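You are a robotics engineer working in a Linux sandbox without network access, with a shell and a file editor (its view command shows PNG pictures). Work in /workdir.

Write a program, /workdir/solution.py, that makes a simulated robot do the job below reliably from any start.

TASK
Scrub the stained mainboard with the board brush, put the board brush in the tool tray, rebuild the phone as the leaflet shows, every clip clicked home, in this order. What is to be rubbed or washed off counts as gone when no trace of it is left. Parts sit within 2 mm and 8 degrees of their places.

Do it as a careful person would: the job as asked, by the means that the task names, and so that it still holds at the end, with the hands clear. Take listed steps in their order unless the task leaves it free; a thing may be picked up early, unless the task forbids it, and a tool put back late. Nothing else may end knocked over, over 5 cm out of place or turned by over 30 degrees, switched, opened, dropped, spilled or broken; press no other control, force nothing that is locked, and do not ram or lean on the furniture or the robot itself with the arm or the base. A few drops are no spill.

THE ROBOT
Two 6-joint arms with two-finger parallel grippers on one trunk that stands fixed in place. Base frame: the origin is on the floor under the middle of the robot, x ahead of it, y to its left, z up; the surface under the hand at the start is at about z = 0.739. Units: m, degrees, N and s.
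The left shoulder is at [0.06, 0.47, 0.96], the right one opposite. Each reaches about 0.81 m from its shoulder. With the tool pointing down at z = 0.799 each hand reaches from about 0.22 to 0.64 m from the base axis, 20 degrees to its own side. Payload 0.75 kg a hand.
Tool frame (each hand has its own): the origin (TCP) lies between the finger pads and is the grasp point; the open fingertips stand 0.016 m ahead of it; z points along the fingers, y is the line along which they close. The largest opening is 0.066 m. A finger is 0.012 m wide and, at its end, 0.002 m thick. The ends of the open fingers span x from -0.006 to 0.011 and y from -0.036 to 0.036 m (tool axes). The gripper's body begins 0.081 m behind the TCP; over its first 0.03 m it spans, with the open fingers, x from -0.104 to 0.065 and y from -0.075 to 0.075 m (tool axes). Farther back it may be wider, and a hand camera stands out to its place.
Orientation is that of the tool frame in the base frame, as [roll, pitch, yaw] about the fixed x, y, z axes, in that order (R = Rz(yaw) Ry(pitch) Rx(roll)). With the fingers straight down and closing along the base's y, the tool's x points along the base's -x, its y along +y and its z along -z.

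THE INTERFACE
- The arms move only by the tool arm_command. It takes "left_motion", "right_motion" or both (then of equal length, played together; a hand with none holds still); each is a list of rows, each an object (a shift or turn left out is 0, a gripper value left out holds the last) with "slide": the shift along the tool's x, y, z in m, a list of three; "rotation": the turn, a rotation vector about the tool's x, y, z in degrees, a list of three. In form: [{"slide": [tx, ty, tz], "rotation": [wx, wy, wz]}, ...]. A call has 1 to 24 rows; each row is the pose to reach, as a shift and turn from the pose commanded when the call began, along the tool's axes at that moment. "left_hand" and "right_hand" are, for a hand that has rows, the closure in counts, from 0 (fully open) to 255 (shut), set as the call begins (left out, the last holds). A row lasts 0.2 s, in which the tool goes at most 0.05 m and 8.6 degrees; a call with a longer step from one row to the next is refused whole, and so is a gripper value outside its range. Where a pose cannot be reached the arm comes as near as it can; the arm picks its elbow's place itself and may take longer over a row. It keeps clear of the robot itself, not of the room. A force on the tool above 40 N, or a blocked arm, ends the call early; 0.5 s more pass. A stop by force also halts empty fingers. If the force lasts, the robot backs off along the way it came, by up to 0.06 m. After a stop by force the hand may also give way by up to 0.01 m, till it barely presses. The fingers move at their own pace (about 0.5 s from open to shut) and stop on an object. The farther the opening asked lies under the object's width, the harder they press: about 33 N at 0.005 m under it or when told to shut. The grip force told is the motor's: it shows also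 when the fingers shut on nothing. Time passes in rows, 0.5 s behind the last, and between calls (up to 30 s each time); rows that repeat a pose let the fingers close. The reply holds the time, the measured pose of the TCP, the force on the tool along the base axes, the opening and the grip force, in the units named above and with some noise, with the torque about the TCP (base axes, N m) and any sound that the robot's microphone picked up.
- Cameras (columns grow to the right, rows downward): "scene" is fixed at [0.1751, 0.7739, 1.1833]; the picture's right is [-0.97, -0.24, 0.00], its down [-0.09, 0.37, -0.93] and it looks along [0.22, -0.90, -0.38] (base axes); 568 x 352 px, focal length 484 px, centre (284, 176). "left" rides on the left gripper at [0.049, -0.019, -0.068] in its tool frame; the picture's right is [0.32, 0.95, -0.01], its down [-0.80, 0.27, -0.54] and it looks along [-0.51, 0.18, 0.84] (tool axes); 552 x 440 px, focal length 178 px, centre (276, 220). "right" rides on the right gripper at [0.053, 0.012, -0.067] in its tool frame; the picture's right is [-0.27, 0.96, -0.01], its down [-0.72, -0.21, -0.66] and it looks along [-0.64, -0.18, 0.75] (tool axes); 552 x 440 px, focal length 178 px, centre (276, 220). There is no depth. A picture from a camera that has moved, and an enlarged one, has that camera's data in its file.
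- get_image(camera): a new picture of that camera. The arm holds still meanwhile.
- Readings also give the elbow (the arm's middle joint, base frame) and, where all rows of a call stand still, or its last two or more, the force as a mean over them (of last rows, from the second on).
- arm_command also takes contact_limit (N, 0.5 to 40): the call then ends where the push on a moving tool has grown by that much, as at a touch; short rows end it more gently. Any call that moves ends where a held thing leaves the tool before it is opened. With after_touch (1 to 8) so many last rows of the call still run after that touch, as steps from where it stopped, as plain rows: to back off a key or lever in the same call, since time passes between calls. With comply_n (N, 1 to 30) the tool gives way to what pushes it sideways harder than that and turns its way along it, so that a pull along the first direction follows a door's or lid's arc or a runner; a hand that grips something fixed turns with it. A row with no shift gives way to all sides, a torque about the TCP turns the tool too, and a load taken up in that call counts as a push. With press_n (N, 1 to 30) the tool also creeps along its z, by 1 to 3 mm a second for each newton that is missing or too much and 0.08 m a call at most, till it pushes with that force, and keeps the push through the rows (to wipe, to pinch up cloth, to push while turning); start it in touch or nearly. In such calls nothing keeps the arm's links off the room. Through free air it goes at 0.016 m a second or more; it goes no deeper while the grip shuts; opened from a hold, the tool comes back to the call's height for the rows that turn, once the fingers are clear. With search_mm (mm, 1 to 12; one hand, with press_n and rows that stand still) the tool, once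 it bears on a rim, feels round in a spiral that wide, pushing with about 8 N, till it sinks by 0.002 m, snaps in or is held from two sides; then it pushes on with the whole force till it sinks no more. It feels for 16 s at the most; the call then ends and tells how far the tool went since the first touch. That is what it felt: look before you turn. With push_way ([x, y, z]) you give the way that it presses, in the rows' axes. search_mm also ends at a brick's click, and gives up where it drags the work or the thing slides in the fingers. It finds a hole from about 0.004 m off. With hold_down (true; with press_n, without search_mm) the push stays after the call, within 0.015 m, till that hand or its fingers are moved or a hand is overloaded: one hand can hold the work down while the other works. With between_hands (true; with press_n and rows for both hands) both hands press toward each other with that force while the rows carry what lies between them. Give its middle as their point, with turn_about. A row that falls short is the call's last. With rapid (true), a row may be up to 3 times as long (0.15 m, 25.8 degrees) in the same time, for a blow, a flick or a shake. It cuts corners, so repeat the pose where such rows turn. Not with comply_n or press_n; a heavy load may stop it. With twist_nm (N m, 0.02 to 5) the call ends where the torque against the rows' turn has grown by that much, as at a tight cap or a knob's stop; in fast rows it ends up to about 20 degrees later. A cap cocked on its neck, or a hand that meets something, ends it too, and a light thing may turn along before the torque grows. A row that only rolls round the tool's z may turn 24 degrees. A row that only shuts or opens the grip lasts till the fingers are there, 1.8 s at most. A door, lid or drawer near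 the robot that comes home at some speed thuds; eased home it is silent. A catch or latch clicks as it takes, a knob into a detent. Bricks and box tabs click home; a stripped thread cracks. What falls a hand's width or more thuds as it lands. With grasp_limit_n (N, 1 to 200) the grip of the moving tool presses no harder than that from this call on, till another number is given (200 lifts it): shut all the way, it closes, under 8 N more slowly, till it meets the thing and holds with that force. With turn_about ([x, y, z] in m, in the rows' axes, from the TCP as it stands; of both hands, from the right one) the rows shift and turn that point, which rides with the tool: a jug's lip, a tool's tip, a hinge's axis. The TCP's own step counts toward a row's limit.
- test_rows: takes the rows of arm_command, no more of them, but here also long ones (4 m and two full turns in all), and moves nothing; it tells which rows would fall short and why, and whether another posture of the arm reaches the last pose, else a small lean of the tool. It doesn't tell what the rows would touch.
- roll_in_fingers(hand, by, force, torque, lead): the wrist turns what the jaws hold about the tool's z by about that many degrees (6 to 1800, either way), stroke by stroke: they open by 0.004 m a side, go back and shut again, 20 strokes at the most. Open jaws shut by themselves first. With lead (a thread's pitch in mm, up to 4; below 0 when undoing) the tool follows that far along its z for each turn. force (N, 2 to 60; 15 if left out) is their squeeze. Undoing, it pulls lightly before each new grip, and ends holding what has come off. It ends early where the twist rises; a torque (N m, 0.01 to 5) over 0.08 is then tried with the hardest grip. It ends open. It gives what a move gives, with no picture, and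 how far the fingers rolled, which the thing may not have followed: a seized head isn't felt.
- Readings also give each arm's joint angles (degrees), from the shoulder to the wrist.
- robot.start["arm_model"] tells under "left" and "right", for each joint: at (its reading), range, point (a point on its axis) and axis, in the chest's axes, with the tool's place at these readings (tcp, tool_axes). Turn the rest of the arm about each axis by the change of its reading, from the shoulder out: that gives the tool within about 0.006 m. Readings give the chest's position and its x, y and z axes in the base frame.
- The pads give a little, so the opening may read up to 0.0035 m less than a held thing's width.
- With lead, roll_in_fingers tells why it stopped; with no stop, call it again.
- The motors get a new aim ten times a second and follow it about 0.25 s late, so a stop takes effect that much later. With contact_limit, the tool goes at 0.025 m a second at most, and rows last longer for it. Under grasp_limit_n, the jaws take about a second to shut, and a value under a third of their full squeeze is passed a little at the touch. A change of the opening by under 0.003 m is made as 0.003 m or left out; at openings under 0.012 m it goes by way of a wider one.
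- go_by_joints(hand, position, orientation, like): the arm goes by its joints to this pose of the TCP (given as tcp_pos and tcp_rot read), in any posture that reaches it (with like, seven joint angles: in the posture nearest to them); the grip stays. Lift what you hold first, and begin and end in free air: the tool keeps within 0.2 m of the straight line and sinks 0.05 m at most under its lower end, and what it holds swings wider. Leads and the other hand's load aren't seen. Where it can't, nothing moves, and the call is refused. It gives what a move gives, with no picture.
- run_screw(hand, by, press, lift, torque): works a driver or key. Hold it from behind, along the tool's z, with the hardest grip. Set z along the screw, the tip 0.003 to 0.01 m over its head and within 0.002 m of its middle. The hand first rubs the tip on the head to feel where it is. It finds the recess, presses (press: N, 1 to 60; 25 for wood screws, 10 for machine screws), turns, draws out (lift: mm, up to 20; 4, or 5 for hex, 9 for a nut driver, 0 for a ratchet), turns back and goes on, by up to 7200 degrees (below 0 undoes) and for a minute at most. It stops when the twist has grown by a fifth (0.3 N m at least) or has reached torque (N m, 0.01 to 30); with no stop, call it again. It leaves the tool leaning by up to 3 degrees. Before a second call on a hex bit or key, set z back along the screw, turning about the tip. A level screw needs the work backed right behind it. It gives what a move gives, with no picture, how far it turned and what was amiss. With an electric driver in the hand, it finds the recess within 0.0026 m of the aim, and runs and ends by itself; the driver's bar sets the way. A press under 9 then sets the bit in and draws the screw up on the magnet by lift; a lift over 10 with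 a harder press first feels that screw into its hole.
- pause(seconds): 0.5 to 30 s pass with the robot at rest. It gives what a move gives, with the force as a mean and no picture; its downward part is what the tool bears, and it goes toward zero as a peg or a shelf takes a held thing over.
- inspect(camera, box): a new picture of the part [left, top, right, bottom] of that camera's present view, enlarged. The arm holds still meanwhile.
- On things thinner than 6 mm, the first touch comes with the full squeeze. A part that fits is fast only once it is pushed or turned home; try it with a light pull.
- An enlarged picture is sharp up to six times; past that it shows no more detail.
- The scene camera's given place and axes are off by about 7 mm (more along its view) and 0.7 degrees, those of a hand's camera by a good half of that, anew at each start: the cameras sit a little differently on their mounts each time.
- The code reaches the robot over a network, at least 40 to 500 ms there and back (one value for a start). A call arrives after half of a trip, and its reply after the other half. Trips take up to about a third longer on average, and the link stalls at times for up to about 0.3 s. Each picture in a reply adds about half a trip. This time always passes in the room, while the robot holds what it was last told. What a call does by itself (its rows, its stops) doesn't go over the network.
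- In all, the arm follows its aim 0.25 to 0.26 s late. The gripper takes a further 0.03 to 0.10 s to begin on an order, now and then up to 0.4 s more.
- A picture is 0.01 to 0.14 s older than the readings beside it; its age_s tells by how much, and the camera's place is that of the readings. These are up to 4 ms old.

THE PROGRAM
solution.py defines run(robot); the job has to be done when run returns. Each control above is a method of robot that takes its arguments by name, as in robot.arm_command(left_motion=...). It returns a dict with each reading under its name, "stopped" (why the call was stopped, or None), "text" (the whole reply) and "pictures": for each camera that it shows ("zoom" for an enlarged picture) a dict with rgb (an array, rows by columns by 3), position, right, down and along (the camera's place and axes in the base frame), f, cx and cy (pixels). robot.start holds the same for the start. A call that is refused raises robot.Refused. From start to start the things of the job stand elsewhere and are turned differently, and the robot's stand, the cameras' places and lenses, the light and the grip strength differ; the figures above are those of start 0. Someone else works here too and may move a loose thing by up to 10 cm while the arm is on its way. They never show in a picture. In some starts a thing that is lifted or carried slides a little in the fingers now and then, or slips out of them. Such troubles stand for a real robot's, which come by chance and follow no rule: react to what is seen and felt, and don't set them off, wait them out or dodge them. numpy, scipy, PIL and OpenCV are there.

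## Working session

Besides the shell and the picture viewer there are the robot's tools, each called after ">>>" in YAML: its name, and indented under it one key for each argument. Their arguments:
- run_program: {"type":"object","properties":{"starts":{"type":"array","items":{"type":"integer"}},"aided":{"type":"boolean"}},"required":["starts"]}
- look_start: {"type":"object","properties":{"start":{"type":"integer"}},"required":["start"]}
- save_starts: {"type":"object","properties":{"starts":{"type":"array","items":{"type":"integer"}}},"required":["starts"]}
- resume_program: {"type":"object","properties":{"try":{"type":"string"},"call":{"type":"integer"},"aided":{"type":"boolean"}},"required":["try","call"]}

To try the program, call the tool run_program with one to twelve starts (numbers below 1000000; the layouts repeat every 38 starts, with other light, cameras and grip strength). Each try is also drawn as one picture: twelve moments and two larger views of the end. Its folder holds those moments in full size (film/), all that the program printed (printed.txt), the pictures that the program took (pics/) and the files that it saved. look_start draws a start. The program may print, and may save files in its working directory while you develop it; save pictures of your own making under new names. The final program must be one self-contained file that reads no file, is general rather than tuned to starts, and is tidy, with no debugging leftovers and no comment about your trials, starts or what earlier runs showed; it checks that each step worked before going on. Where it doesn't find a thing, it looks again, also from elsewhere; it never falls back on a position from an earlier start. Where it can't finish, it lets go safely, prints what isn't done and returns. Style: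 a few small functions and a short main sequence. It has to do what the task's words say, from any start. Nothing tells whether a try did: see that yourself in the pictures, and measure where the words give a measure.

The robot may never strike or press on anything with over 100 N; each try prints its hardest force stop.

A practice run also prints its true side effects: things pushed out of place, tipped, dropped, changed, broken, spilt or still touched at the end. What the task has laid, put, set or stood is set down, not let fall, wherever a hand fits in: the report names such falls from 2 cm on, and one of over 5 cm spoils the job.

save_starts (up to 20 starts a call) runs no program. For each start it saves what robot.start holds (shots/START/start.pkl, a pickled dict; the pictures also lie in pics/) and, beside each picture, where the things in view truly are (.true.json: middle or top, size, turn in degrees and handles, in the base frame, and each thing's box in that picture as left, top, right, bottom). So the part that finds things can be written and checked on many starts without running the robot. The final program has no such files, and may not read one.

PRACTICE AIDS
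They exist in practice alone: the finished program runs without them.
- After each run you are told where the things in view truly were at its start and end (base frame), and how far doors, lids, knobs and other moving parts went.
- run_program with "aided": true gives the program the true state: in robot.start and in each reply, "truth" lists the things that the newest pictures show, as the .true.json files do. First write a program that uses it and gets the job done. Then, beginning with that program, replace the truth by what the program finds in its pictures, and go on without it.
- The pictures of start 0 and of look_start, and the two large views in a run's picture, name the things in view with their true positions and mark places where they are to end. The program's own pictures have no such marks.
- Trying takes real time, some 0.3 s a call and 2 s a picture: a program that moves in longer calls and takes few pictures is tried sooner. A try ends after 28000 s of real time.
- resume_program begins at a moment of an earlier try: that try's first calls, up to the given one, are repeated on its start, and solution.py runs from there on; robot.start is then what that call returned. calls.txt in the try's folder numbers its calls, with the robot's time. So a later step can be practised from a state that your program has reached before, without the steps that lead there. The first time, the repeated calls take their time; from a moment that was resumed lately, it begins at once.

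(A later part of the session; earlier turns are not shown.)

```bash
cd /workdir; cat src/g_hand.py src/h_bench.py src/i_job.py
```

```text
# ---------------------------------------------------------------- handling

def travel(arm, T, **options):
    """Bring the tool to a pose over the things on the table."""
    start, end = aloft(arm, arm.tool), aloft(arm, T)
    path = route(arm, start, end)
    if path:
        return arm.go(start, *path, T, **options)
    if arm.load:
        raise Trouble(f"the wrist cannot turn the {arm.load.name} that far")
    arm.go(in_reach(arm, aloft(arm, start, 130)))
    arm.swing(in_reach(arm, aloft(arm, end, 130)))
    arm.go(end, T, **options)


def overlook(arm, point, distance, turn=0, least_lean=0):
    """A tool pose that points at the point from this high over it, leaning as little as the arm's reach allows."""
    yaw = heading(point - SHOULDER[arm.side])
    options = np.array([hand_pose(point, yaw, lean) @ spin(turn * Z) @ pose([-8, 0, -distance / np.cos(np.radians(lean))])
                        for lean in range(least_lean, 55, 5)])
    return in_reach(arm, options[np.argmin(strain(arm, options) + np.arange(len(options)) / 4)], 30)


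def viewpoint(arm, T, point, side):
    """A tool pose turned like T, from which the camera sees the point past the fingers, so many degrees to one side."""
    T = aloft(arm, T)
    eye, ray = (T @ arm.mount)[:3, 3], T[:3, :3] @ np.tan(np.radians([-12, side, 45]))
    return in_reach(arm, pose(point - eye - ray * (point - eye)[2] / ray[2]) @ T, 30)


def look(arm, thing, **options):
    arm.snap(thing.middle, 2 * thing.shape.radius + 16 + 2 * options.get("within", 0))
    return arm.see(thing, **options)


def follow(arm, thing):
    """Look at a thing again, trusting this view most for where it lies across."""
    arm.belief.loosen(thing.slot, [.4, .4, .1, 0, 0, .2])
    look(arm, thing)


def examine(arm, thing, T):
    """Measure where a thing is from two sides, with the hand turned as in T."""
    for side, within in ((-20, 12), (20, 5)):
        travel(arm, viewpoint(arm, T, apply(T, TIP), side), opening=None if arm.load else 66)
        if thing.shape.radius > 60:
            arm.snap(apply(T, TIP), 100)
        if not look(arm, thing, within=within, hiding=[arm.load] if arm.load else []):
            raise Trouble(f"the {thing.name} is not where it was")


def tied(T, thing):
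    """A function that gives the pose T, shifted and turned about the vertical as the thing has been since."""
    then = thing.pose
    return lambda: pose(thing.pose[:3, 3], heading((thing.pose @ inv(then))[:, 0]) * Z) @ pose(-then[:3, 3]) @ T


def pick(item, carry):
    """Pinch an item as planned, and lift it. Tells whether the fingers have it squarely."""
    arm, width, grasp = carry.arm, carry.width, tied(carry.start, item)
    pads = TIP + np.c_[box(10, width), np.zeros(4)]
    examine(arm, item, grasp())
    item.misses.append(inv(item.pose) @ grasp())
    above = 3 + apply(item.pose, item.shape.points)[:, 2].max() - apply(grasp(), BLADE_END)[:, 2].min()
    arm.go(aloft(arm, grasp()), raised(grasp(), above + 2), opening=width + 8)
    follow(arm, item)
    arm.steer(raised(grasp(), above), pads, 0.9, 2, 15)
    arm.rise(apply(grasp(), TIP)[2] - arm.tip[2] + 0.5, pace=4)
    if item.foot < arm.belief.table + TRAY + 3 and apply(grasp(), BLADE_END)[:, 2].min() < item.foot + 2.5:
        arm.push(6, arm.tool)
        arm.push(0.5, arm.tool)
    else:
        arm.steer(grasp(), pads, 1.3, 0.5 + item.roughness[2], 10)
    follow(arm, item)
    held, height = inv(arm.tool) @ item.pose, arm.tip[2]
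    DEBUG.say("before", as_vector(inv(grasp()) @ arm.tool), arm.force)
    arm.grip(0, 6, grasp_limit_n=15)
    if arm.opening < 0.5 * min(width, 12):
        raise Trouble(f"the fingers missed the {item.name}")
    arm.belief.put(item, held, [1, 1, .3, 1, 1, 2], arm)
    arm.load = item
    look(arm, item)
    arm.rise(20)
    DEBUG.say("opening %.1f of %.1f, rose %.1f" % (arm.opening, width, arm.tip[2] - height))
    if arm.tip[2] < height + 14.5:
        arm.rise(height - arm.tip[2], pace=4)
        let_go(arm, item.place, np.full(6, 3))
        raise Trouble(f"the {item.name} does not come away freely")
    item.misses.clear()
    return abs(arm.opening + 0.7 - width) < (1.5 if item.small else 3.5)


def check_load(arm):
    """Measure how the load sits in the fingers, where it may have slid."""
    for doubt in (0.3, 3):
        arm.belief.loosen(arm.load.slot, doubt * np.array([1, 1, 1, 4, 4, 1]))
        if look(arm, arm.load, least=0.3 if arm.load.roughness.any() else 0.45, within=3 * int(doubt)):
            return
    raise Trouble(f"the {arm.load.name} is not to be seen in the fingers")


def let_go(arm, T, doubt):
    """Open the fingers a little, expect their load at T, and draw them up."""
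    item, arm.load = arm.load, None
    arm.belief.put(item, T, doubt)
    arm.grip(arm.opening + 6)
    arm.rise(15)


def set_down(arm, T, floor):
    """Bring the load to the tool pose T, or as near as keeps it and the fingers just off the floor, and let it go."""
    item = arm.load
    lowest = apply(T, np.r_[apply(item.pose, item.shape.hull), BLADE_END])[:, 2].min()
    T = raised(T, max(0, floor + 0.5 - lowest))
    travel(arm, raised(T, 8))
    arm.steer(raised(T, 6), [TIP], 3, 2, 5)
    arm.rise(apply(T, TIP)[2] - arm.tip[2], pace=3)
    let_go(arm, raised(item.place, floor - item.foot), [2, 2, 1, 3, 3, 3])


def rub(arm, spot, width):
    """Stroke the held brush to and fro along the x of the pose spot, working across this width."""
    held = inv(arm.load.pose @ BRISTLES)
    T = spot @ pose(-width / 2 * Y) @ held
    travel(arm, raised(T, 10), opening=0, grasp_limit_n=200)
    arm.steer(raised(T, 6), [TIP], 1.5, 2, 6)
    arm.rise(-9, pace=3)
    arm.push(3, arm.tool)
    spot = raised(spot, arm.tip[2] - apply(T, TIP)[2])
    floor = arm.tip[2] - 3
    strokes = [spot @ pose([9 * (-1) ** k, y, 0]) @ held
               for k, y in enumerate(np.arange(-width / 2 - 2, width / 2 + 4, 0.5).clip(-width / 2, width / 2 + 1))]
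    for k in range(0, len(strokes), 7):
        arm.go(*strokes[k:k + 7], pace=7, force=3)
        DEBUG.say("  rub", apply(inv(spot) @ arm.load.place, BRISTLES[:3, 3]), arm.force, arm.opening)
        if arm.tip[2] < floor or arm.opening < 5:
            raise Trouble(f"the {arm.load.name} gives way in the fingers")
    arm.rise(12, pace=4)
    check_load(arm)


def lay_in(arm, phone, seat):
    """Hold the load just over its seat in the phone and let it go."""
    part = arm.load

    def over(gap):
        T = seat @ inv(part.pose)
        points = np.vstack([apply(T, Fingers(arm.opening + wider).outline()) for wider in (0, 3, 6)]
                           + [apply(seat, part.shape.hull)])
        return phone.pose @ raised(T, gap + max(1, -phone.shape.clearance(points, 1.5)))

    def check():
        arm.snap(apply(phone.pose @ seat, [0, 0, 0]), 120)
        check_load(arm)
        arm.belief.loosen(phone.slot, [.2, .2, 0, 0, 0, .15])
        arm.see(phone, hiding=[part])

    arm.belief.loosen(phone.slot, [.5, .5, 0, 0, 0, .4])
    examine(arm, phone, over(20))
    arm.go(over(15), over(6))
    check()
    for _ in range(4):
        corners = apply(part.pose, part.shape.corners())
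        arm.steer(over(1.3), corners, 0.2, 0.7)
        check()
        miss = apply(part.place, part.shape.corners()) - apply(phone.pose @ seat, part.shape.corners())
        DEBUG.say("hover", as_vector(inv(phone.pose @ seat) @ part.place), arm.force)
        if abs(miss[:, :2]).max() < 0.35:
            break
    let_go(arm, phone.pose @ raised(seat, 1), [.7, .7, 1.5, 3, 3, 2])


def press_pose(bench, point):
    """The arm and the tool pose that best bring a corner of the shut fingers to a point of the phone."""
    options = np.array([hand_pose(point, yaw, lean) @ pose([-5.8 * np.sign(lean), 0, 0.2])
                        for yaw in range(0, 360, 15) for lean in (-20, -12, 12, 16, 20, 25, 30, 35, 40, 45, 50)])
    cost = effort(bench, options)
    for row, arm in zip(cost, bench.arms):
        row += strain(arm, raised(options, -30)) + 0.5 * (arm is not bench.arm)
    for a, k in zip(*np.unravel_index(np.argsort(cost, None), cost.shape)):
        fingers = apply(inv(bench.phone.pose) @ options[k], Fingers(0.5).outline())
        if np.isfinite(cost[a, k]) and bench.phone.shape.clearance(fingers, 1.5) > 0.3:
            return bench.arms[a], options[k]
    raise Trouble("no fingertip gets to the clip")


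def press(arm, T):
    """Set the fingertip down at the pose T and bear down till something clicks or the push is as hard as clips need."""
    travel(arm, raised(T, 9), opening=0)
    for _ in range(5):
        arm.steer(raised(T, 4), [TIP], 0.6, 1, 15)
        arm.rise(-5, pace=3)
        if norm((arm.tip - apply(T, TIP))[:2]) < 1.3:
            break
        arm.rise(4)
    touch, clicks, out = arm.tool, arm.clicks, []
    for force in range(2, 50, 5):
        before = arm.clicks
        arm.push(force, touch)
        out.append("%d:%.1f/%d%s" % (force, (arm.tip - apply(T, TIP))[2], arm.force[2], "CLICK" * (arm.clicks - before)))
        if norm(arm.force) > 29 or arm.clicks > clicks:
            break
    DEBUG.say("press", np.round(hand_angles(T)), apply(touch, TIP) - apply(T, TIP), arm.tip - apply(T, TIP), *out)
    arm.push(0, touch)
    arm.rise(12, pace=5)
    return arm.clicks > clicks


# --------------------------------------------------------------- the bench

class Scan:
    """A sharp picture of a square of the table from high above, kept to be searched."""

    def __init__(self, arm, aim, height=290, turn=0):
        aim, self.half = np.r_[aim[:2], arm.belief.table + POST], 0.43 * (height + 85)
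        travel(arm, overlook(arm, aim, height, turn), opening=66)
        self.plane = pose(aim - self.half / 5 * unit(arm.tool[:3, 0] * [1, 1, 0]))
        arm.snap()
        for corner in box(self.half, self.half):
            arm.snap(apply(self.plane, [*corner, 0]), 1.3 * self.half)
        self.view, eye = arm.sight()[0].flattened(inv(arm.eye) @ self.plane, self.half + 35, 0.7)
        self.eye = arm.eye @ eye
        self.spots = self.survey(1.6).spots(8)
        DEBUG.scan(self, arm)

    def survey(self, cell, spot=None):
        plane, half = (inv(self.eye) @ self.plane, self.half + 30 * cell) if spot is None else (spot, 16)
        return Survey(self.view, plane, half, cell, TRAY_WHITE)

    def find(self, thing):
        """Where a thing may lie, as (likeness, pose)."""
        shape, lies = thing.shape, thing.lies(1.6)
        if shape.radius < 12:
            found = [max((self.survey(0.7, spot).find(shape, yaws, 1, attitude)[0] for attitude, yaws in lies[:2]), key=first)
                     for spot in self.spots]
        else:
            found = self.survey(np.clip(shape.radius / 30, 1.2, 2)).find(shape, lies[0][1], 2)
        return [(likeness, self.eye @ T) for likeness, T in found]


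def candidates(scans, thing, passed):
    """Points where the scans suggest a thing, the likeliest first, but none near the points passed."""
    points = []
    for likeness, T in sorted((found for scan in scans for found in scan.find(thing)), key=first, reverse=True):
        if all(norm((T[:3, 3] - point)[:2]) > 12 for point in points + passed):
            points.append(apply(T, thing.shape.face * Z))
    return points


class Bench:
    """The two arms and what they know of the things before them."""

    def __init__(self, robot):
        self.belief = Belief(739)
        self.arms, self.arm = [Arm(robot, self.belief, side) for side in ("left", "right")], None
        self.phone, self.parts = Thing("phone frame", Shape(JIG_TOP + FRAME)), phone_parts()
        self.brush = Item("board brush", 1, HEAD_GRIP, 11, 5)
        self.brush.roughness = np.array([1.5, 0.7, 1.5, 8, 1, 0.7])
        self.scans, self.emptied, self.room = [], [], None

    def use(self, arm):
        """Make this the working arm, and take the other one out of its way."""
        if arm is not self.arm:
            if self.arm:
                self.arm.go(aloft(self.arm, self.arm.tool), in_reach(self.arm, aloft(self.arm, self.arm.tool, 130), 60))
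            self.arm = None
            for each in sorted(self.arms, key=lambda a: a is arm):
                each.swing(hand_pose([330, (0.6 if each is arm else 0.85) * SHOULDER[each.side][1], 930], 0))
            self.arm = arm
        return arm

    def arm_for(self, point):
        spans = [norm((point - SHOULDER[arm.side])[:2]) for arm in self.arms]
        return self.use(self.arm if self.arm and spans[self.arms.index(self.arm)] < 640 else self.arms[np.argmin(spans)])

    def find_phone(self, arm):
        for aim in ((440, -50), (420, -250), (420, 150)):
            for likeness, T in Scan(arm, aim).find(self.phone):
                DEBUG.say("phone?", likeness, as_vector(T))
                self.belief.put(self.phone, raised(T, self.belief.table + JIG - T[2, 3]), [30, 30, 0, .02, .02, 5])
                travel(arm, overlook(arm, T[:3, 3], 160))
                if look(arm, self.phone, least=0.55, within=40, yaws=np.add.outer([0, 180], [-6, -3, 0, 3, 6]).ravel()):
                    return
        raise Trouble("the phone frame is not to be seen")

    def calibrate(self, arm):
        """Learn where the camera sits from its view of the fingers, and the joints' errors from views of the phone."""
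        travel(arm, overlook(arm, np.r_[330, 0.32 * SHOULDER[arm.side][1], self.belief.table], 90))
        for opening in (66, 33.13, 8.02):
            arm.grip(opening)
            arm.fingers.shape = Fingers(opening - 0.1)
            for side in (-1, 1) if opening > 30 else (0,):
                arm.snap(apply(arm.tool, TIP + [0, side * opening / 2, -5]), 45)
            arm.see(arm.fingers)
        good = 0
        for distance, turn, lean in 2 * [(120, 0, 10), (85, 70, 0), (65, -60, 15), (55, 0, 35), (60, 0, -10)]:
            travel(arm, overlook(arm, self.phone.pose[:3, 3], distance if good else 120, turn, lean), opening=66)
            for x in (-45, 45):
                arm.snap(apply(self.phone.pose, x * X), 120)
            good += arm.see(self.phone, 0.55, within=40) > 0
            if good == 5:
                return
        raise Trouble(f"the {arm.side} camera does not make out the phone frame")

    def survey(self, turn=0):
        """Scan the whole bench."""
        self.scans, self.emptied = [], []
        for arm in sorted(self.arms, key=lambda a: a is not self.arm):
            inner, outer = self.phone.pose[1, 3] + ([130, 380] if arm.side == "left" else [-110, -290])
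            for aim in ((290, inner), (460, inner), (630, inner), (610, outer), (440, outer), (270, outer)):
                self.scans.append(Scan(self.use(arm), aim, turn=turn))

    def get_bearings(self):
        self.find_phone(self.use(self.arms[1]))
        for arm in self.arms[::-1]:
            self.calibrate(self.use(arm))
            arm.fence = self.phone.pose[1, 3] - 420
            DEBUG.say("cal", self.belief.state[arm.slot], self.belief.table, as_vector(self.phone.pose))
        self.phone.shape = Shape(FRAME)
        self.survey()
        self.stops(self.brush)

    # finding things

    def leads(self, item):
        """Points at which to look for an item, and whether they have to be checked from high up first."""
        if item.pose is None:
            yield from ((point, True) for point in candidates(self.scans, item, self.emptied)[:5])
        else:
            last = item.middle
            yield last, False
            for turn in (0, 70):
                scan = Scan(self.arm_for(last), last, 240, turn)
                yield from ((point, True) for point in candidates([scan], item, [])[:3])
        for turn in (50, -50):
            self.survey(turn)
            yield from ((point, True) for point in candidates(self.scans, item, [])[:7])

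    def inspect(self, item, point, height):
        """Look at a point from two sides. Gives the score and the pose of the item there, and the sights."""
        arm, sights = self.arm_for(point), []
        for side in (-17, 17):
            travel(arm, viewpoint(arm, overlook(arm, point, height), point, side), opening=66)
            arm.snap(point, 2 * item.shape.radius + 65)
            sights.append(arm.sight())
        score, T = recognise(item, sights, point, 20)
        DEBUG.inspected(self, item, point, height, score, T, sights)
        rivals = [part for part in self.parts if part.small and item.small and part is not item and 0.8 < score < 1.2]
        if not -8 < T[2, 3] - self.belief.table < 40 or any(recognise(rival, sights, T[:3, 3], 3)[0] > score for rival in rivals):
            score = 0
        return score, T, sights

    def locate(self, item):
        """Find an item and measure how it lies."""
        for point, doubtful in self.leads(item):
            for height in [280] * doubtful + [45 + item.shape.radius]:
                score, T, sights = self.inspect(item, point, height)
                point = apply(T, item.shape.face * Z)
                if score < (0.85 if height == 280 else 1.1):
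                    break
            else:
                flat = tilt(T) < 20 and np.ptp(apply(T, item.shape.corners())[:, 2]) < 1 + item.shape.radius / 20
                self.belief.put(item, level(T) if flat else T, [1.5, 1.5, 1.5, *[0.2 if flat else 3] * 2, 2])
                item.clutter = Clutter(item, sights)
                self.emptied.append(point)
                return
        raise Lost(f"the {item.name} is nowhere to be seen")

    def find_tool_tray(self):
        """The pose of the floor of the long green tray, and its length and width."""
        for shift in ((-170, -170), (-170, -270), (-170, -50), (-70, -170), (-170, 150), (0, -300)):
            aim = np.maximum(self.phone.pose[:3, 3] + [*shift, 0], [280, -np.inf, 0])
            scan = Scan(self.arm_for(aim), aim, 330, heading(aim - SHOULDER[self.arm.side]))
            red, green, blue = cv2.split(np.log(scan.survey(1).image))
            mask = cv2.morphologyEx(np.uint8((green > red + 0.3) & (green > blue + 0.15)), cv2.MORPH_OPEN, np.ones((3, 3)))
            for contour in cv2.findContours(mask, cv2.RETR_EXTERNAL, cv2.CHAIN_APPROX_SIMPLE)[0]:
                centre, size, yaw = cv2.minAreaRect(contour)
                if 195 < max(size) < 280 and 45 < min(size) < 90:
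                    centre = apply(scan.plane, [*np.subtract(centre, len(mask) / 2), TRAY - POST])
                    DEBUG.say("tray", centre, np.round(size), round(yaw), )
                    return pose(centre, (yaw + 90 * (size[1] > size[0])) * Z), np.array([max(size), min(size)])
        raise Lost("the tool tray is nowhere to be seen")

    def stops(self, item):
        """Level poses of an item on bare table, which is told by the colour around the jig."""
        if not self.arm.load:
            aim = self.phone.pose[:3, 3] * [0.75, 0.4, 0]
            scan = Scan(self.arm, aim, 330, heading(aim - SHOULDER[self.arm.side]))
            survey = scan.survey(3)
            hue = np.log(cv2.GaussianBlur(survey.image, (0, 0), 0.7)) @ [[1, 0, 0], [-1, 1, 0.25], [0, -1, 0]]
            self.grid = np.diag([1 / 3, 1 / 3, 1, 1]) @ pose(np.full(3, 1.5 * len(hue))) @ inv(scan.plane)
            rim = self.cells(apply(self.phone.pose, np.c_[disc(2) * [135, 95], np.zeros(32)]), hue)
            bare = norm(hue - np.median(hue[rim][survey.shown[rim]], 0), axis=2) < 0.13
            bare &= survey.shown & ((features(survey.image)[..., 2:] ** 2).sum(2) < 0.3)
            self.room = 3 * cv2.distanceTransform(np.uint8(bare), cv2.DIST_L2, 3)
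            DEBUG.room(survey.image, self.room)
        yaws = range(0, 360 // item.fold, 15)
        places = np.array([pose([x, y, self.belief.table], yaw * Z) for x in np.arange(260, self.phone.pose[0, 3] + 30, 20)
                           for y in range(-260, 261, 20)
                           if self.room[self.cells(np.array([x, y, 0]), self.room)] > 25 for yaw in yaws]).reshape(-1, 4, 4)
        places = places[self.room[self.cells(spread(places, item.shape.hull[::4]), self.room)].min(1) > 12]
        return np.random.default_rng(len(self.emptied)).permutation(places)[:240]

    def cells(self, points, image):
        cells = apply(self.grid, points).astype(int).clip(0, len(image) - 1)
        return cells[..., 1], cells[..., 0]


# ----------------------------------------------------------------- the job

TRIES = 3


def take(bench, item, goals):
    """Get an item into a hand that can bring it to one of the goals. Gives that carry."""
    for _ in range(10):
        bench.locate(item)
        if tilt(item.pose) > 12:
            carry, direct = plan_turn(bench, item, bench.stops(item)), False
        else:
            carry = plan_carry(bench, item, goals)
            if carry.cost > 3:
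                carry = plan_carry(bench, item, goals, bench.stops(item))
            direct = carry.goal < len(goals)
        if carry.arm is None:
            raise Trouble(f"no arm can carry the {item.name} to its place")
        DEBUG.say("plan", item.name, carry.arm.side, "direct" if direct else "STOP", np.round(hand_angles(carry.start)),
                  np.round(hand_angles(carry.end)), carry.width, "cost %.1f" % carry.cost)
        bench.use(carry.arm)
        if pick(item, carry) and direct:
            check_load(carry.arm)
            return carry
        if direct:
            raise Trouble(f"the {item.name} sits askew in the fingers")
        set_down(carry.arm, carry.end, bench.belief.table)
    raise Trouble(f"the {item.name} does not come to lie the right way")


def recover(bench):
    """After a step that failed: get the working hand empty and into free air."""
    arm = bench.arm
    if arm is None:
        return
    item = arm.load
    if item and arm.opening > 2 and "left the tool" not in str(arm.reply["stopped"]):
        arm.rise(8)
        arm.swing(in_reach(arm, aloft(arm, arm.tool), 30))
        ends = bench.stops(item) @ inv(level(item.place)) @ arm.tool
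        cost = effort(bench, ends)[bench.arms.index(arm)]
        for k in np.argsort(cost)[:np.isfinite(cost).sum()]:
            if route(arm, arm.tool, aloft(arm, ends[k])):
                return set_down(arm, ends[k], bench.belief.table)
    if item:
        arm.load = None
        bench.belief.put(item, raised(item.place, bench.belief.table + TRAY - item.foot), np.full(6, 10))
    arm.grip(min(66, arm.opening + 6))
    arm.rise(max(10, bench.belief.table + 60 - arm.tip[2]), pace=8)
    arm.swing(in_reach(arm, raised(arm.tool, 10), 30))


def persist(bench, step, *arguments):
    """Try a step till it works."""
    for attempt in range(TRIES):
        try:
            if attempt:
                recover(bench)
            return step(bench, *arguments)
        except Trouble as trouble:
            DEBUG.say("TROUBLE", trouble)
            if attempt == TRIES - 1:
                raise


def stains(arm, board, T):
    """Look at the board past the brush from two sides. Gives the points of it that are brown."""
    points = []
    for side in (-30, 30):
        travel(arm, viewpoint(arm, T, apply(board.pose, BOARD_MIDDLE), side))
        if look(arm, board, within=8, hiding=[arm.load]):
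            image, shown = top_view(arm.view, inv(arm.eye) @ board.pose @ pose(2.5 * Z), 33, 0.5)
            red, green, blue = cv2.split(np.log(image))
            grid = np.dstack(np.meshgrid(*2 * [np.arange(-33, 33, 0.5)]))
            open_board = np.all([board.shape.label(grid + shift) == 1 for shift in disc(3)[::4]], 0)
            brown = shown & open_board & (green > blue + 0.3) & (abs(red - green - 0.17) < 0.22)
            points.append(grid[cv2.blur(np.float32(brown), (5, 5)) > 0.5])
    DEBUG.say("stains", [len(p) for p in points])
    if not points:
        raise Trouble(f"the {board.name} is not where it was")
    return np.concatenate(points)


def scrub(bench, board):
    """Brush the board till no stain shows, and lay the brush back."""
    brush = bench.brush
    bench.locate(board)
    middle = apply(board.pose, BOARD_MIDDLE)
    yaw = heading(min((middle - shoulder for shoulder in SHOULDER.values()), key=norm))
    carry = take(bench, brush, [pose(middle, yaw * Z) @ inv(BRISTLES)])
    stains(carry.arm, board, carry.end)
    spot, width = BOARD_MIDDLE, 26
    for _ in range(4):
        rub(carry.arm, pose(apply(board.pose, spot), yaw * Z), width)
        left = stains(carry.arm, board, carry.end)
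        if not len(left):
            return set_down(carry.arm, carry.start, bench.belief.table)
        spot, width = np.r_[left.mean(0), spot[2]], 14
    raise Trouble(f"the stain does not come off the {board.name}")


def stow(bench, brush):
    """Put the brush in the tool tray."""
    brush.grips, brush.waist = HANDLE_GRIPS, 8
    tray, _ = bench.find_tool_tray()
    carry = take(bench, brush, [tray @ pose(y * Y, yaw * Z) for y in (-5, 0, 5) for yaw in (0, 180)])
    set_down(carry.arm, carry.end, tray[2, 3])
    tray, size = bench.find_tool_tray()
    bench.locate(brush)
    if (abs(apply(inv(tray) @ brush.pose, brush.shape.corners())) > [*size / 2, 8]).any():
        raise Trouble(f"the {brush.name} does not lie in the tool tray")


def misfit(bench, part, seat):
    """Look at a part in the phone. Gives how far it is from its seat: across, in height, and in degrees."""
    arm, phone, T = bench.arm, bench.phone, bench.arm.tool
    bench.belief.put(part, phone.pose @ raised(seat, 0.5), [1, 1, 1.5, 3, 3, 2])
    found = 0
    for side in (-20, 20):
        travel(arm, viewpoint(arm, aloft(arm, T, 55 + part.shape.radius / 2), part.middle, side), opening=66)
        look(arm, phone, within=4, hiding=[part])
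        found += look(arm, part, within=4) > 0
    error = as_vector(inv(phone.pose @ seat) @ part.pose)
    DEBUG.say("misfit", part.name, found, error, *DEBUG.rel(part.name))
    return error if found == 2 else np.full(6, np.inf)


def install(bench, part):
    phone = bench.phone
    carry = take(bench, part, [phone.pose @ seat for seat in part.seats])
    seat = part.seats[carry.goal]
    lay_in(carry.arm, phone, seat)
    error = misfit(bench, part, seat)
    for button in part.buttons or [(0, -6) if "mainb" in part.name else (0, 0)]:
        point = apply(phone.pose @ seat, [*button, part.shape.tops[part.shape.label(np.array(button, float))]])
        arm, T = press_pose(bench, point)
        aim = tied(T, phone)
        examine(bench.use(arm), phone, T)
        press(arm, aim())
        bench.belief.loosen(phone.slot, [.5, .5, 0, 0, 0, .4])
        misfit(bench, part, seat)
    phone.shape = Shape(phone.shape.prisms + moved(part.shape.prisms, seat))
```

```bash
cd /workdir; cat src/z_debug.py x_common.py x10.py x11.py rs.sh mk.sh lt.sh ed.py
```

```text
import pickle, time, re, os
np.set_printoptions(precision=2, suppress=True, linewidth=200)


def draw_fit(view, shape, T, T0=None, size=300, label=''):
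    P = shape.edges(inv(T)[:3, 3])[0]
    C = apply(T, P); P = P[view.clear(C)]; C = apply(T, P)
    best = None
    for f, c, im in view.pictures:
        u = C[:, :2] / C[:, 2:] * f + c
        ok = ((u > 0) & (u < im.shape[1::-1])).all(1)
        if best is None or ok.sum() * f > best[0]: best = (ok.sum() * f, f, c, im, u[ok])
    _, f, c, im, u = best
    lo, hi = (u.min(0), u.max(0)) if len(u) else (np.zeros(2), np.array(im.shape[1::-1]))
    w = min(max((hi - lo).max() * 1.15 + 40, 60), 552); k = size / w; o = (lo + hi) / 2 - w / 2
    out = cv2.warpAffine(np.uint8(255 * ((im[..., ::-1] - 12).clip(0, 255) / 255) ** .75), np.c_[np.eye(2) * k, -o * k], (size, size), flags=cv2.INTER_CUBIC)
    for TT, col, st in ((T0, (0, 0, 255), 4), (T, (0, 255, 0), 1)):
        if TT is None: continue
        C = apply(TT, P[::st])
        for x, y in np.round((C[:, :2] / C[:, 2:] * f + c - o) * k).astype(int):
            if 0 <= x < size and 0 <= y < size: out[y, x] = col
    cv2.putText(out, label, (2, 11), 0, .38, (0, 0, 0), 3); cv2.putText(out, label, (2, 11), 0, .38, (0, 255, 255), 1)
    return out


class DEBUG:
    n = 0; npic = 0; calls = 0; log = None; txt = None

    @classmethod
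    def keep(c, *a):
        if c.log is None: c.log = open('log.pkl', 'wb')
        pickle.dump(a, c.log); c.log.flush()

    @classmethod
    def say(c, *a):
        if c.txt is None: c.txt = open('log.txt', 'w')
        print('[%d %ds]' % (c.calls, getattr(c, 'time', 0)), *a, file=c.txt, flush=True)

    @classmethod
    def picture(c, arm, p):
        c.npic += 1
        arm.view.ids = getattr(arm.view, 'ids', []) + [c.npic]
        c.keep('pic', c.npic, p['f'], p['cx'], p['cy'], cv2.imencode('.jpg', p['rgb'][..., ::-1], [cv2.IMWRITE_JPEG_QUALITY, 95])[1], arm.side, arm.q, arm.eye, arm.mount, arm.opening, arm.belief.table, arm.belief.state[arm.slot])

    @classmethod
    def fit(c, arm, view, thing, T, S, move, quality, surprise):
        c.n += 1
        c.say('  fit', c.n, 'pic', c.npic, arm.side[0], thing.name, 'held' if thing.hand else '', 'q %.2f s %.1f' % (quality, surprise), move, 'sd', np.sqrt(np.diag(S)))
        im = draw_fit(view, thing.shape, T @ nudge(move), T, label='%d %s q%.2f s%.1f' % (c.n, thing.name, quality, surprise))
        c.keep('fit', c.n, thing.name, view.ids, view.screens, T, S, move, quality, surprise, cv2.imencode('.png', im)[1], arm.side, arm.q, bool(thing.hand))

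    @classmethod
    def guess(c, thing, likeness, qualities, T):
        c.guesses = getattr(c, 'guesses', [])[-20:] + [(round(float(likeness), 2), np.array(qualities), round(tilt(T)), T[:3, 3])]

    @classmethod
    def scan(c, scan, arm):
        c.keep('scan', c.calls, arm.view.ids, arm.view.screens, arm.eye, scan.plane, scan.half)

    @classmethod
    def room(c, image, room):
        im = np.uint8((image[..., ::-1] - 12).clip(0, 255)); im[room == 0, 1] //= 2; im[room > 25, 0] = 255
        cv2.imwrite('room%d.png' % c.calls, im.transpose(1, 0, 2)[::-1, ::-1])

    @classmethod
    def tpose(c, n):
        t = c.truth[n]; return pose(np.r_[t['centre'][:2], t['foot_top_z'][0]] * 1000, t['yaw'] * Z)

    @classmethod
    def rel(c, n):
        if n not in c.truth: return ()
        return np.round(as_vector(inv(c.tpose('phone frame')) @ c.tpose(n))[[0, 1, 2, 5]], 1), 'tilt', c.truth[n]['tilt']

    @classmethod
    def inspected(c, bench, item, point, height, score, T, sights):
        c.n += 1; t = c.truth.get(item.name)
        c.say('INSPECT', c.n, item.name, 'h%d' % height, 'score %.2f' % score, 'like', c.guesses[-1][0], np.round(T[:3, 3] - bench.belief.table * Z, 1), 'off %.0f' % norm((T[:3, 3] - point)[:2]), 'tilt %.0f yaw %.0f' % (tilt(T), heading(T[:, 0])),
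              *(('true', np.round(np.array(t['centre'][:2]) * 1000), t['tilt'], t['yaw']) if t else ()))
        im = np.hstack([draw_fit(v, item.shape, inv(e) @ T, None, 150, '%d %s %.2f' % (c.n, item.name[:12], score)) for v, e in sights])
        c.keep('fit', c.n, item.name, [v.ids for v, e in sights], [v.screens for v, e in sights], [e for v, e in sights], point, T, score, 0, cv2.imencode('.png', np.vstack([im, 0 * im]))[1], bench.arm.side, bench.arm.q, 'inspect')

    @classmethod
    def move(c, arm):
        r = arm.reply
        c.keep('move', c.calls, arm.side, arm.command, arm.q, arm.force, arm.tool, r['time_s'], r[arm.side + '_moment'], arm.opening, arm.squeeze); c.time = r['time_s']
        extra = [l for l in r['text'].split('\n') if not re.match(r'(time_s|left_|right_|chest|stops so far|left joints allow|right joints allow)', l) and l.strip()]
        if r['stopped'] or extra: c.say('  TEXT', extra)

    @classmethod
    def steer(c, arm, attempt, miss, n):
        if attempt == 0: c.trail = []
        u = spin(heading(arm.tip - SHOULDER[arm.side]) * Z)[:3, :3]
        e = np.r_[miss[:3 * n].reshape(-1, 3).mean(0) @ u, miss[3 * n:] @ u]
        c.trail.append((e, arm.q.copy(), arm.command.copy()))

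    @classmethod
    def steered(c, arm):
        c.keep('steer', c.calls, c.trail)
        c.say('  steer', len(c.trail) - 1, 'from', c.trail[0][0], 'to', c.trail[-1][0], 'q', np.round(arm.q))

    @classmethod
    def wrap(c, robot):
        class W:
            start = robot.start; Refused = robot.Refused
            def __getattr__(s, name):
                def f(**k):
                    r = getattr(robot, name)(**k); c.calls += 1
                    if 'truth' in r: c.truth.update({t['name']: t for t in r['truth']})
                    return r
                return f
        c.truth = {t['name']: t for t in robot.start.get('truth', [])}
        return W()

    @classmethod
    def checkpoint(c, state, label):
        def enc(o, seen):
            if type(o).__name__ == 'W': return ('robot',)
            if isinstance(o, Shape): return ('shape', o.prisms)
            if isinstance(o, View): return ('view', [(f, m, np.float16(i)) for f, m, i in o.pictures if f > 5000])
            if isinstance(o, (list, tuple)): return ('list' if isinstance(o, list) else 'tuple', [enc(x, seen) for x in o])
            if isinstance(o, dict): return ('dict', [(enc(k, seen), enc(x, seen)) for k, x in o.items() if k not in ('pictures', 'truth')])
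            if type(o).__name__ in globals() and hasattr(o, '__dict__'):
                if id(o) in seen: return ('ref', id(o))
                seen.add(id(o)); return ('obj', id(o), type(o).__name__, enc(o.__dict__, seen))
            return ('val', o)
        pickle.dump((enc(state, set()), c.calls, c.n, c.npic, c.truth), open('ck%d.pkl' % c.calls, 'wb'))
        c.say('CHECKPOINT', label)

    @classmethod
    def restore(c, robot, path):
        objs = {}
        def dec(e):
            k = e[0]
            if k == 'robot': return robot
            if k == 'shape': return Shape(e[1])
            if k == 'view':
                v = View(); v.pictures = [(f, m, np.float32(i)) for f, m, i in (e[1] if len(e) > 1 else [])]; return v
            if k in ('list', 'tuple'): return (list if k == 'list' else tuple)([dec(x) for x in e[1]])
            if k == 'dict': return {dec(a): dec(b) for a, b in e[1]}
            if k == 'ref': return objs[e[1]]
            if k == 'obj':
                o = objs[e[1]] = object.__new__(globals()[e[2]]); o.__dict__.update(dec(e[3])); return o
            return e[1]
        e, c.calls, c.n, c.npic, c.truth = pickle.load(open(path, 'rb'))
        return dec(e)

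say=DEBUG.say
def tpose(n):
    t=DEBUG.truth[n];return pose(np.r_[t['centre'][:2],t['foot_top_z'][0]]*1000,t['yaw']*Z)
def rel(n):
    t=DEBUG.truth[n];return np.round(as_vector(inv(tpose('phone frame'))@tpose(n))[[0,1,2,5]],1),'tilt',t['tilt'],'h',round(1000*(t['foot_top_z'][1]-t['foot_top_z'][0]))

import traceback,glob
def resumed(robot):
    """the checkpoint whose arms stand like the robot's now"""
    for f in sorted(glob.glob('/workdir/runs/%s/ck*.pkl'%RES)):
        if f.endswith('ck%d.pkl'%CALL): return DEBUG.restore(robot,f)
def refresh(b):
    b.belief.lasting=[0,*b.arms[0].slot,*b.arms[1].slot]
    new=phone_parts()
    for p,n in zip(b.parts,new):
        for k,v in n.__dict__.items():
            if k not in ('pose','hand','slot','clutter','misses'): setattr(p,k,v)
def main(robot):
    if robot.start['time_s']>1: b,k0=resumed(robot);refresh(b)
    else: b,k0=Bench(robot),0;b.get_bearings()
    steps=[(scrub,b.parts[5]),(stow,b.brush)]+[(install,p) for p in b.parts]
    for k,(f,p) in list(enumerate(steps))[k0:]:
        DEBUG.checkpoint((b,k),'%d %s cpu %d'%(k,p.name,time.process_time()))
        if k>LAST: return
        try: persist(b,f,p)
        except Trouble: recover(b)
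    DEBUG.checkpoint((b,99),'end')
def run(robot):
    try: main(DEBUG.wrap(robot))
    except Exception: say(traceback.format_exc()[-900:])

def pick2(item, carry, push, grip):
    arm, width, grasp = carry.arm, carry.width, tied(carry.start, item)
    pads = TIP + np.c_[box(10, width), np.zeros(4)]
    examine(arm, item, grasp())
    above = 3 + apply(item.pose, item.shape.points)[:, 2].max() - apply(grasp(), BLADE_END)[:, 2].min()
    arm.go(aloft(arm, grasp()), raised(grasp(), above + 2), opening=width + 8)
    follow(arm, item)
    arm.steer(raised(grasp(), above), pads, 0.9, 2, 15)
    arm.rise(apply(grasp(), TIP)[2] - arm.tip[2] + 0.5, pace=4)
    arm.push(max(6,push), arm.tool)
    arm.push(push, arm.tool)
    follow(arm, item)
    held, height = inv(arm.tool) @ item.pose, arm.tip[2]
    ends=apply(arm.tool,pads)[:,2]-arm.belief.table
    f=arm.force[2]
    arm.grip(0, 9, grasp_limit_n=grip)
    o=arm.opening
    if arm.opening < 0.5 * min(width, 12):
        raise Trouble(f"missed {ends} {f}")
    arm.belief.put(item, held, [1, 1, .3, 1, 1, 2], arm)
    arm.load = item
    look(arm, item)
    p0=item.pose
    DEBUG.say('TRY grip',ends,'f',f,'open %.1f sq %.0f'%(o,arm.squeeze))
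    arm.push(0,arm.tool)
    arm.rise(14)
    check_load(arm);p1=item.pose
    T=arm.tool
    for k in range(3):
        arm.go(*[pose([0,0,dz])@pose(apply(T,TIP),a*Z)@pose(-apply(T,TIP))@T for dz,a in ((15,10),(0,-10))],T)
        arm.steer(T,pads,0.01,0.01,12)
    check_load(arm)
    DEBUG.say('TRY held',as_vector(inv(p0)@p1),as_vector(inv(p0)@item.pose),arm.opening)
    set_down(arm,grasp0[0],arm.belief.table)
grasp0=[None]
def table_test(robot):
    b=Bench(robot);b.get_bearings()
    import os
    st=int(os.getcwd().split('start')[-1])
    k,lean={40:(10,0),44:(10,20),56:(10,0),54:(10,20),42:(12,10),52:(13,10),57:(9,10)}[st]
    item=b.parts[k];b.locate(item)
    stops=b.stops(item)
    starts,widths,against=grasps(item,b.belief.table)
    ends=stops[:,None]@inv(level(item.pose))@starts
    c=easiest(b,(effort(b,starts)+against)[:,None]+effort(b,ends),starts,ends,widths)
    b.use(c.arm);pick(item,c);set_down(c.arm,c.end,b.belief.table)
    V=[(8,6),(0.5,15),(8,15),(0.5,6),(15,8),(8,200),(8,3)]
    for push,grip in V if st%4==0 else V[::-1]:
        DEBUG.checkpoint((b,0),'')
        try:
            b.locate(item)
            starts,widths,against=grasps(item,b.belief.table)
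            cost=effort(b,starts)+against+np.array([abs(abs(hand_angles(T)[1])-lean) for T in starts])/2
            a,g=np.unravel_index(cost.argmin(),cost.shape);arm=b.use(b.arms[a]);grasp0[0]=starts[g]
            DEBUG.say('TRY',item.name,'push',push,'grip',grip,arm.side,np.round(hand_angles(starts[g])),widths[g])
            pick2(item,Carry(arm,starts[g],widths[g],starts[g],0,0),push,grip)
        except Trouble as t:
            DEBUG.say('TRY FAIL',str(t)[:70]);recover(b)
def press2(b,part,seat,button):
    phone=b.phone
    point = apply(phone.pose @ seat, [*button, part.shape.tops[part.shape.label(np.array(button, float))]])
    arm, T = press_pose(b, point+0.5*Z)
    aim = tied(T, phone)
    try: examine(b.use(arm), phone, T)
    except Trouble as t: DEBUG.say(t)
    T=raised(aim(),-.5)
    travel(arm, raised(T, 9), opening=0)
    arm.steer(raised(T, 4), [TIP], 0.6, 1, 15)
    arm.rise(-5, pace=3)
    touch, clicks, out = arm.tool, arm.clicks, []
    for force in range(2, 50, 5):
        before = arm.clicks
        arm.push(force, touch)
        out.append("%d:%.1f/%d%s" % (force, (arm.tip - apply(T, TIP))[2], arm.force[2], "CLICK" * (arm.clicks - before)))
        if arm.clicks>before: arm.snap(point,120);out.append(str(DEBUG.rel(part.name)))
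        if norm(arm.force) > 27: break
    DEBUG.say("press",part.name,button, np.round(hand_angles(T)), apply(touch, TIP) - apply(T, TIP), arm.tip - apply(T, TIP), *out)
    arm.push(0, touch)
    arm.rise(12, pace=5)
    b.belief.loosen(phone.slot, [.5, .5, 0, 0, 0, .4])
    for _ in range(3 if arm.clicks>clicks else 1):
        arm.snap(point,120);DEBUG.say('  now',*DEBUG.rel(part.name),*DEBUG.rel('board shield'))
        if arm.clicks>clicks: arm.read(arm.call('pause',seconds=4));DEBUG.move(arm)
def clip_test(robot):
    b,k0=resumed(robot);refresh(b);phone=b.phone
    for k,buttons in ((10,[(1.3,-4),(11,25),(-11,-25),(11,-25),(-11,9)]),(11,[(0,0)]),(12,[(0,0),(60,25),(-60,-25),(60,-25),(-30,28)]),(13,[(0,0),(13,0)])):
        part=b.parts[k]
        DEBUG.checkpoint((b,k),part.name)
        carry = take(b, part, [phone.pose @ seat for seat in part.seats])
        seat = part.seats[carry.goal]
        lay_in(carry.arm, phone, seat)
        misfit(b, part, seat)
        DEBUG.checkpoint((b,k),'laid')
        phone.shape = Shape(phone.shape.prisms + moved(part.shape.prisms, seat))
        for button in buttons: press2(b,part,seat,button)
        misfit(b, part, seat)
def main(robot):
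    (clip_test if robot.start['time_s']>1 else table_test)(robot)
#!/bin/bash
# rs.sh TRY CALL LAST [extra.py]: build solution.py that resumes from that checkpoint
echo "RES,CALL,LAST='$1',$2,${3:-99}" > /tmp/res.py; /workdir/mk.sh x_common.py /tmp/res.py x10.py $4
#!/bin/bash
# usage: mk.sh experiment.py
cd /workdir; cat src/a_math.py src/b_shapes.py src/c_vision.py src/d_parts.py src/e_arm.py src/f_plan.py src/g_hand.py src/h_bench.py src/i_job.py src/z_debug.py "$@" > solution.py; python3 -c "import solution"
#!/bin/bash
# last log (or run given), without sd column
d=$(ls -d /workdir/runs/$1* | tail -1); sed 's/ sd .*//; s/  */ /g; s/np.float64//g' $d/log.txt | cut -c1-${W:-200} | grep -v "${V:-zzzz}" | sed -n "${R:-1,80}p"
def sub(f,a,b,n=1):
    f='/workdir/src/'+f.replace('.py','')+'.py' if '/' not in f else f
    s=open(f).read()
    assert s.count(a)>=1,('missing',f,a[:60])
    assert n==0 or s.count(a)==n,('count',s.count(a),f,a[:60])
    open(f,'w').write(s.replace(a,b))
def cut(f,a,b,new):
    """replace from the start of a up to (not including) b; b=None -> to the end"""
    f='/workdir/src/'+f.replace('.py','')+'.py' if '/' not in f else f
    s=open(f).read();assert s.count(a)==1,('count',s.count(a),a[:60]);i=s.index(a);j=len(s) if b is None else s.index(b,i+1)
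    open(f,'w').write(s[:i]+new+s[j:])
```

```bash
cd /workdir; ls runs | tail -6; for d in runs/037*; do echo $d; grep -h "CHECKPOINT\|press" $d/log.txt | sed 's/  */ /g' | cut -c1-170; done | head -100
```

```text
036_start36
037_start2
037_start35
037_start36
037_start6
038_start35
runs/037_start2
[182 210s] CHECKPOINT 0 stained mainboard cpu 26
[263 373s] CHECKPOINT 1 board brush cpu 39
[317 444s] CHECKPOINT 2 selfie camera cpu 44
[532 687s] press [45. 12.] [ 0.32 -0.54 0.64] [ 0.06 -2.01 -0.64] 2:0.7/5 7:0.5/11 12:-0.0/12 17:-0.6/15CLICK
[542 696s] CHECKPOINT 3 coin motor cpu 57
[649 868s] CHECKPOINT 4 earpiece cpu 82
[781 1040s] press [45. 12.] [-0.36 1.12 -0.27] [-1.18 -0.3 -0.39] 2:-0.3/6 7:-0.5/10 12:-0.5/13 17:-0.5/19 22:-0.5/21 27:-0.5/25 32:-0.5/28 37:-0.4/31
[791 1049s] CHECKPOINT 5 wide camera cpu 94
[1010 1358s] press [ 30. -12.] [-0.42 -0.86 0.75] [-0.03 -0.6 -0.5 ] 2:0.7/7 7:0.4/11 12:-0.5/16CLICK
[1020 1368s] CHECKPOINT 6 main camera cpu 125
[1288 1697s] press [45. 12.] [-0.42 -0.17 0.37] [-0.7 -0.81 -0.91] 2:0.4/8 7:-0.2/11 12:-0.9/16CLICK
[1298 1706s] CHECKPOINT 7 stained mainboard cpu 149
[1451 1888s] press [ 30. -12.] [ 0.5 -0.66 0.9 ] [1.69 0.16 0.3 ] 2:0.9/6 7:0.6/12 12:0.6/16 17:0.4/22 22:0.4/26 27:0.3/32
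[1461 1897s] CHECKPOINT 8 loudspeaker cpu 157
[1595 2053s] press [30. 12.] [-0.81 -0.21 1.07] [-1.31 -0.4 -0.67] 2:1.1/5 7:0.9/9 12:0.6/13 17:0.5/18 22:-0.7/19CLICK
[1605 2062s] CHECKPOINT 9 charging board cpu 165
[1750 2232s] press [30. 12.] [ 0.42 -0.04 0.61] [-0.49 -0.93 0.22] 2:0.6/4 7:0.5/8 12:0.3/13 17:0.3/17 22:0.2/21 27:0.2/26 32:0.2/29
[1760 2241s] CHECKPOINT 10 flat battery cpu 174
[2116 2681s] CHECKPOINT 11 link ribbon cpu 211
[2302 2908s] CHECKPOINT 12 board shield cpu 221
[2457 3137s] CHECKPOINT 13 fingerprint sensor cpu 236
[2574 3300s] CHECKPOINT 14 back cover cpu 243
[2668 3440s] CHECKPOINT 15 camera bezel cpu 254
[2782 3599s] CHECKPOINT end
runs/037_start35
[170 204s] CHECKPOINT 0 stained mainboard cpu 19
[270 425s] CHECKPOINT 1 board brush cpu 33
[325 502s] CHECKPOINT 2 selfie camera cpu 39
[455 690s] press [ 45. -12.] [-0.23 0.67 0.88] [ 0.12 0.71 -0.56] 2:0.7/5 7:0.4/10 12:-0.6/16CLICK
[465 700s] CHECKPOINT 3 coin motor cpu 58
[598 869s] press [ 75. -12.] [-0.92 -0.36 -0.35] [-1.14 0.45 -0.81] 2:-0.4/5 7:-0.8/12 12:-0.7/18 17:-0.7/22 22:-0.8/27 27:-0.8/34
[608 879s] CHECKPOINT 4 earpiece cpu 64
[787 1119s] press [ 45. -12.] [ 0.04 -0.02 1. ] [0.64 0.66 0.2 ] 2:0.9/5 7:0.5/9 12:0.3/15 17:0.3/20 22:0.3/26 27:0.2/30
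[797 1129s] CHECKPOINT 5 wide camera cpu 77
[880 1241s] press [45. 12.] [-1.09 0.37 1.11] [-1.02 -0.26 -0.21] 2:1.1/5 7:-0.2/8CLICK
[890 1250s] CHECKPOINT 6 main camera cpu 88
[987 1391s] press [45. 12.] [ 0.29 -0.31 1.12] [-1.03 -1.05 -0.38] 2:1.1/5 7:0.7/9 12:0.3/11 17:-0.4/15CLICK
[997 1400s] CHECKPOINT 7 stained mainboard cpu 106
[1183 1628s] press [45. 12.] [-0.61 -0.37 1.28] [-0.67 -0.71 1.36] 2:1.3/5 7:1.2/11 12:1.2/14 17:1.1/18 22:1.3/21 27:1.4/25 32:1.4/29
[1193 1638s] CHECKPOINT 8 loudspeaker cpu 113
[1283 1763s] press [ 30. -12.] [-0.19 -0.61 1.07] [ 0.04 -0.22 -0.45] 2:1.1/6 7:0.7/13 12:-0.4/16CLICK
[1293 1773s] CHECKPOINT 9 charging board cpu 121
[1436 1972s] press [ 30. -12.] [-0.89 -0.93 0.65] [ 0.06 -0.23 0.48] 2:0.7/7 7:0.5/11 12:0.4/17 17:0.6/23 22:0.5/28
[1446 1982s] CHECKPOINT 10 flat battery cpu 133
[1544 2114s] press [45. 12.] [-0.62 -0.73 0.32] [-0.99 -1.24 0.37] 2:0.3/5 7:0.2/9 12:0.3/12 17:0.4/17 22:0.4/23 27:0.4/27 32:0.4/32
[1554 2124s] CHECKPOINT 11 link ribbon cpu 144
[1646 2248s] press [60. 12.] [-0.19 -0.63 1.91] [-0.68 -1.32 0.93] 2:1.8/8 7:1.8/10 12:1.6/13 17:0.9/16CLICK
[1656 2258s] CHECKPOINT 12 board shield cpu 152
[1766 2408s] press [ 45. -12.] [ 0.12 -0.39 1.66] [0.42 0.51 0.72] 2:1.7/7 7:1.2/11 12:0.7/17CLICK
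[1776 2419s] CHECKPOINT 13 fingerprint sensor cpu 163
[1960 2636s] press [45. 12.] [0.19 0.53 1.69] [-0.22 -0.34 0.24] 2:1.6/4 7:1.2/8 12:0.2/13CLICK
[1970 2646s] CHECKPOINT 14 back cover cpu 172
[2098 2834s] CHECKPOINT 15 camera bezel cpu 185
[2211 3008s] CHECKPOINT end
runs/037_start36
[169 155s] CHECKPOINT 0 stained mainboard cpu 20
[252 305s] CHECKPOINT 1 board brush cpu 33
[345 411s] CHECKPOINT 2 selfie camera cpu 41
[463 559s] CHECKPOINT 3 coin motor cpu 51
[591 683s] press [-45. 12.] [-0.48 -0.05 0.05] [-1.24 1.3 -0.58] 2:0.0/6 7:-0.1/12 12:-0.2/12 17:-0.2/17 22:-0.4/21 27:-0.5/24 32:-0.6/29
[601 691s] CHECKPOINT 4 earpiece cpu 66
[730 819s] press [-45. 12.] [-1.1 0.47 -0.35] [-2.23 1.79 -0.85] 2:-0.3/5 7:-0.4/8 12:-0.5/13 17:-0.5/16 22:-0.8/22 27:-0.8/24 32:-0.9/28
[740 827s] CHECKPOINT 5 wide camera cpu 74
[844 936s] press [-45. 12.] [ 0.34 -0.36 0.62] [-0.33 0.08 -0.38] 2:0.5/7 7:0.2/10 12:-0.4/14CLICK
[854 944s] CHECKPOINT 6 main camera cpu 85
[938 1039s] press [-45. 12.] [-0.73 0.14 0.63] [-1.39 1.23 -1.06] 2:0.6/6 7:0.2/9 12:-0.2/14 17:-1.1/18CLICK
[948 1047s] CHECKPOINT 7 stained mainboard cpu 97
[1057 1148s] press [-30. 12.] [-0.18 -0.28 0.83] [-0.77 0.5 0.46] 2:0.9/6 7:0.8/9 12:0.7/14 17:0.6/17 22:0.5/20 27:0.4/25 32:0.6/28 37:0.5/31
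[1067 1156s] CHECKPOINT 8 loudspeaker cpu 101
[1199 1296s] press [-45. 20.] [-0.36 0.8 0.6 ] [-1.18 1.81 -1.1 ] 2:0.6/5 7:0.3/9 12:0.2/13 17:0.0/16 22:-1.1/20CLICK
[1209 1304s] CHECKPOINT 9 charging board cpu 110
[1318 1418s] press [-60. 12.] [ 0.39 -0.21 0.59] [0.02 0.05 0.04] 2:0.7/5 7:0.3/9 12:0.3/12 17:0.2/16 22:0.1/21 27:0.1/24 32:0.0/29
[1328 1426s] CHECKPOINT 10 flat battery cpu 118
[1595 1703s] press [-45. 12.] [-0.31 -0.51 7.19] [-4.36 3.27 -1.08] 2:5.3/4 7:-0.0/6 12:-0.2/11 17:-0.4/14 22:-0.6/19 27:-0.7/22 32:-1.1/27
[1605 1711s] CHECKPOINT 11 link ribbon cpu 133
[1696 1813s] press [-30. 12.] [-0.18 0.04 1.56] [-0.51 0.64 0.6 ] 2:1.6/5 7:1.4/10 12:0.6/12CLICK
[1706 1821s] CHECKPOINT 12 board shield cpu 141
[1919 2055s] press [-45. 12.] [-0.11 0.13 1.66] [-0.69 0.9 0.18] 2:1.7/6 7:1.5/9 12:1.3/14 17:0.6/18 22:0.6/22 27:0.2/23CLICK
[1929 2063s] CHECKPOINT 13 fingerprint sensor cpu 160
runs/037_start6
[169 219s] CHECKPOINT 0 stained mainboard cpu 20
[248 396s] CHECKPOINT 1 board brush cpu 33
[309 489s] CHECKPOINT 2 selfie camera cpu 38
[501 760s] CHECKPOINT 3 coin motor cpu 50
[825 1303s] CHECKPOINT 4 earpiece cpu 127
[921 1435s] press [-30. 12.] [-0.08 -0.67 0.79] [-1.26 0.36 0.07] 2:0.8/5 7:0.5/9 12:0.5/13 17:0.4/17 22:0.3/21 27:0.1/25 32:0.1/28
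[931 1446s] CHECKPOINT 5 wide camera cpu 136
[1034 1592s] press [-30. 12.] [-1.16 0.32 0.94] [-2.36 0.75 -0.97] 2:0.6/6 7:0.4/9 12:0.2/12 17:0.1/18 22:-0.0/21 27:-0.1/24 32:-1.0/27CLICK
[1044 1602s] CHECKPOINT 6 main camera cpu 148
[1368 2064s] press [-30. 12.] [ 0.16 -0.07 0.77] [-0.24 0.21 -0.69] 2:0.8/4 7:0.1/11 12:-0.7/13CLICK
[1378 2074s] CHECKPOINT 7 stained mainboard cpu 207
[1458 2182s] press [-0. 12.] [ 0.12 -0.48 1.1 ] [-0.29 -0.33 0.21] 2:1.1/6 7:0.7/10 12:0.6/15 17:0.5/18 22:0.3/23 27:0.2/28
[1468 2193s] CHECKPOINT 8 loudspeaker cpu 211
[1558 2329s] press [-45. 30.] [-0.09 -0.34 1.27] [-2.06 0.57 -0.62] 2:1.3/6 7:0.8/10 12:0.5/12 17:0.2/16 22:-0.6/19CLICK
[1568 2339s] CHECKPOINT 9 charging board cpu 220
[1684 2499s] press [-45. 25.] [-0.99 -0.45 0.92] [-3.35 1.52 -0.25] 2:0.8/6 7:0.5/11 12:0.1/14 17:-0.0/18 22:-0.2/21 27:-0.1/24 32:-0.2/27 37:-0.3/30
[1694 2510s] CHECKPOINT 10 flat battery cpu 229
[1870 2758s] press [-45. 16.] [-0.77 0.77 -0.17] [-2.19 2.03 -1.02] 2:-0.2/5 7:-0.3/7 12:-0.6/13 17:-0.7/17 22:-0.9/22 27:-0.9/23 32:-1.0/27 37:-1.0/32
[1880 2770s] CHECKPOINT 11 link ribbon cpu 243
```

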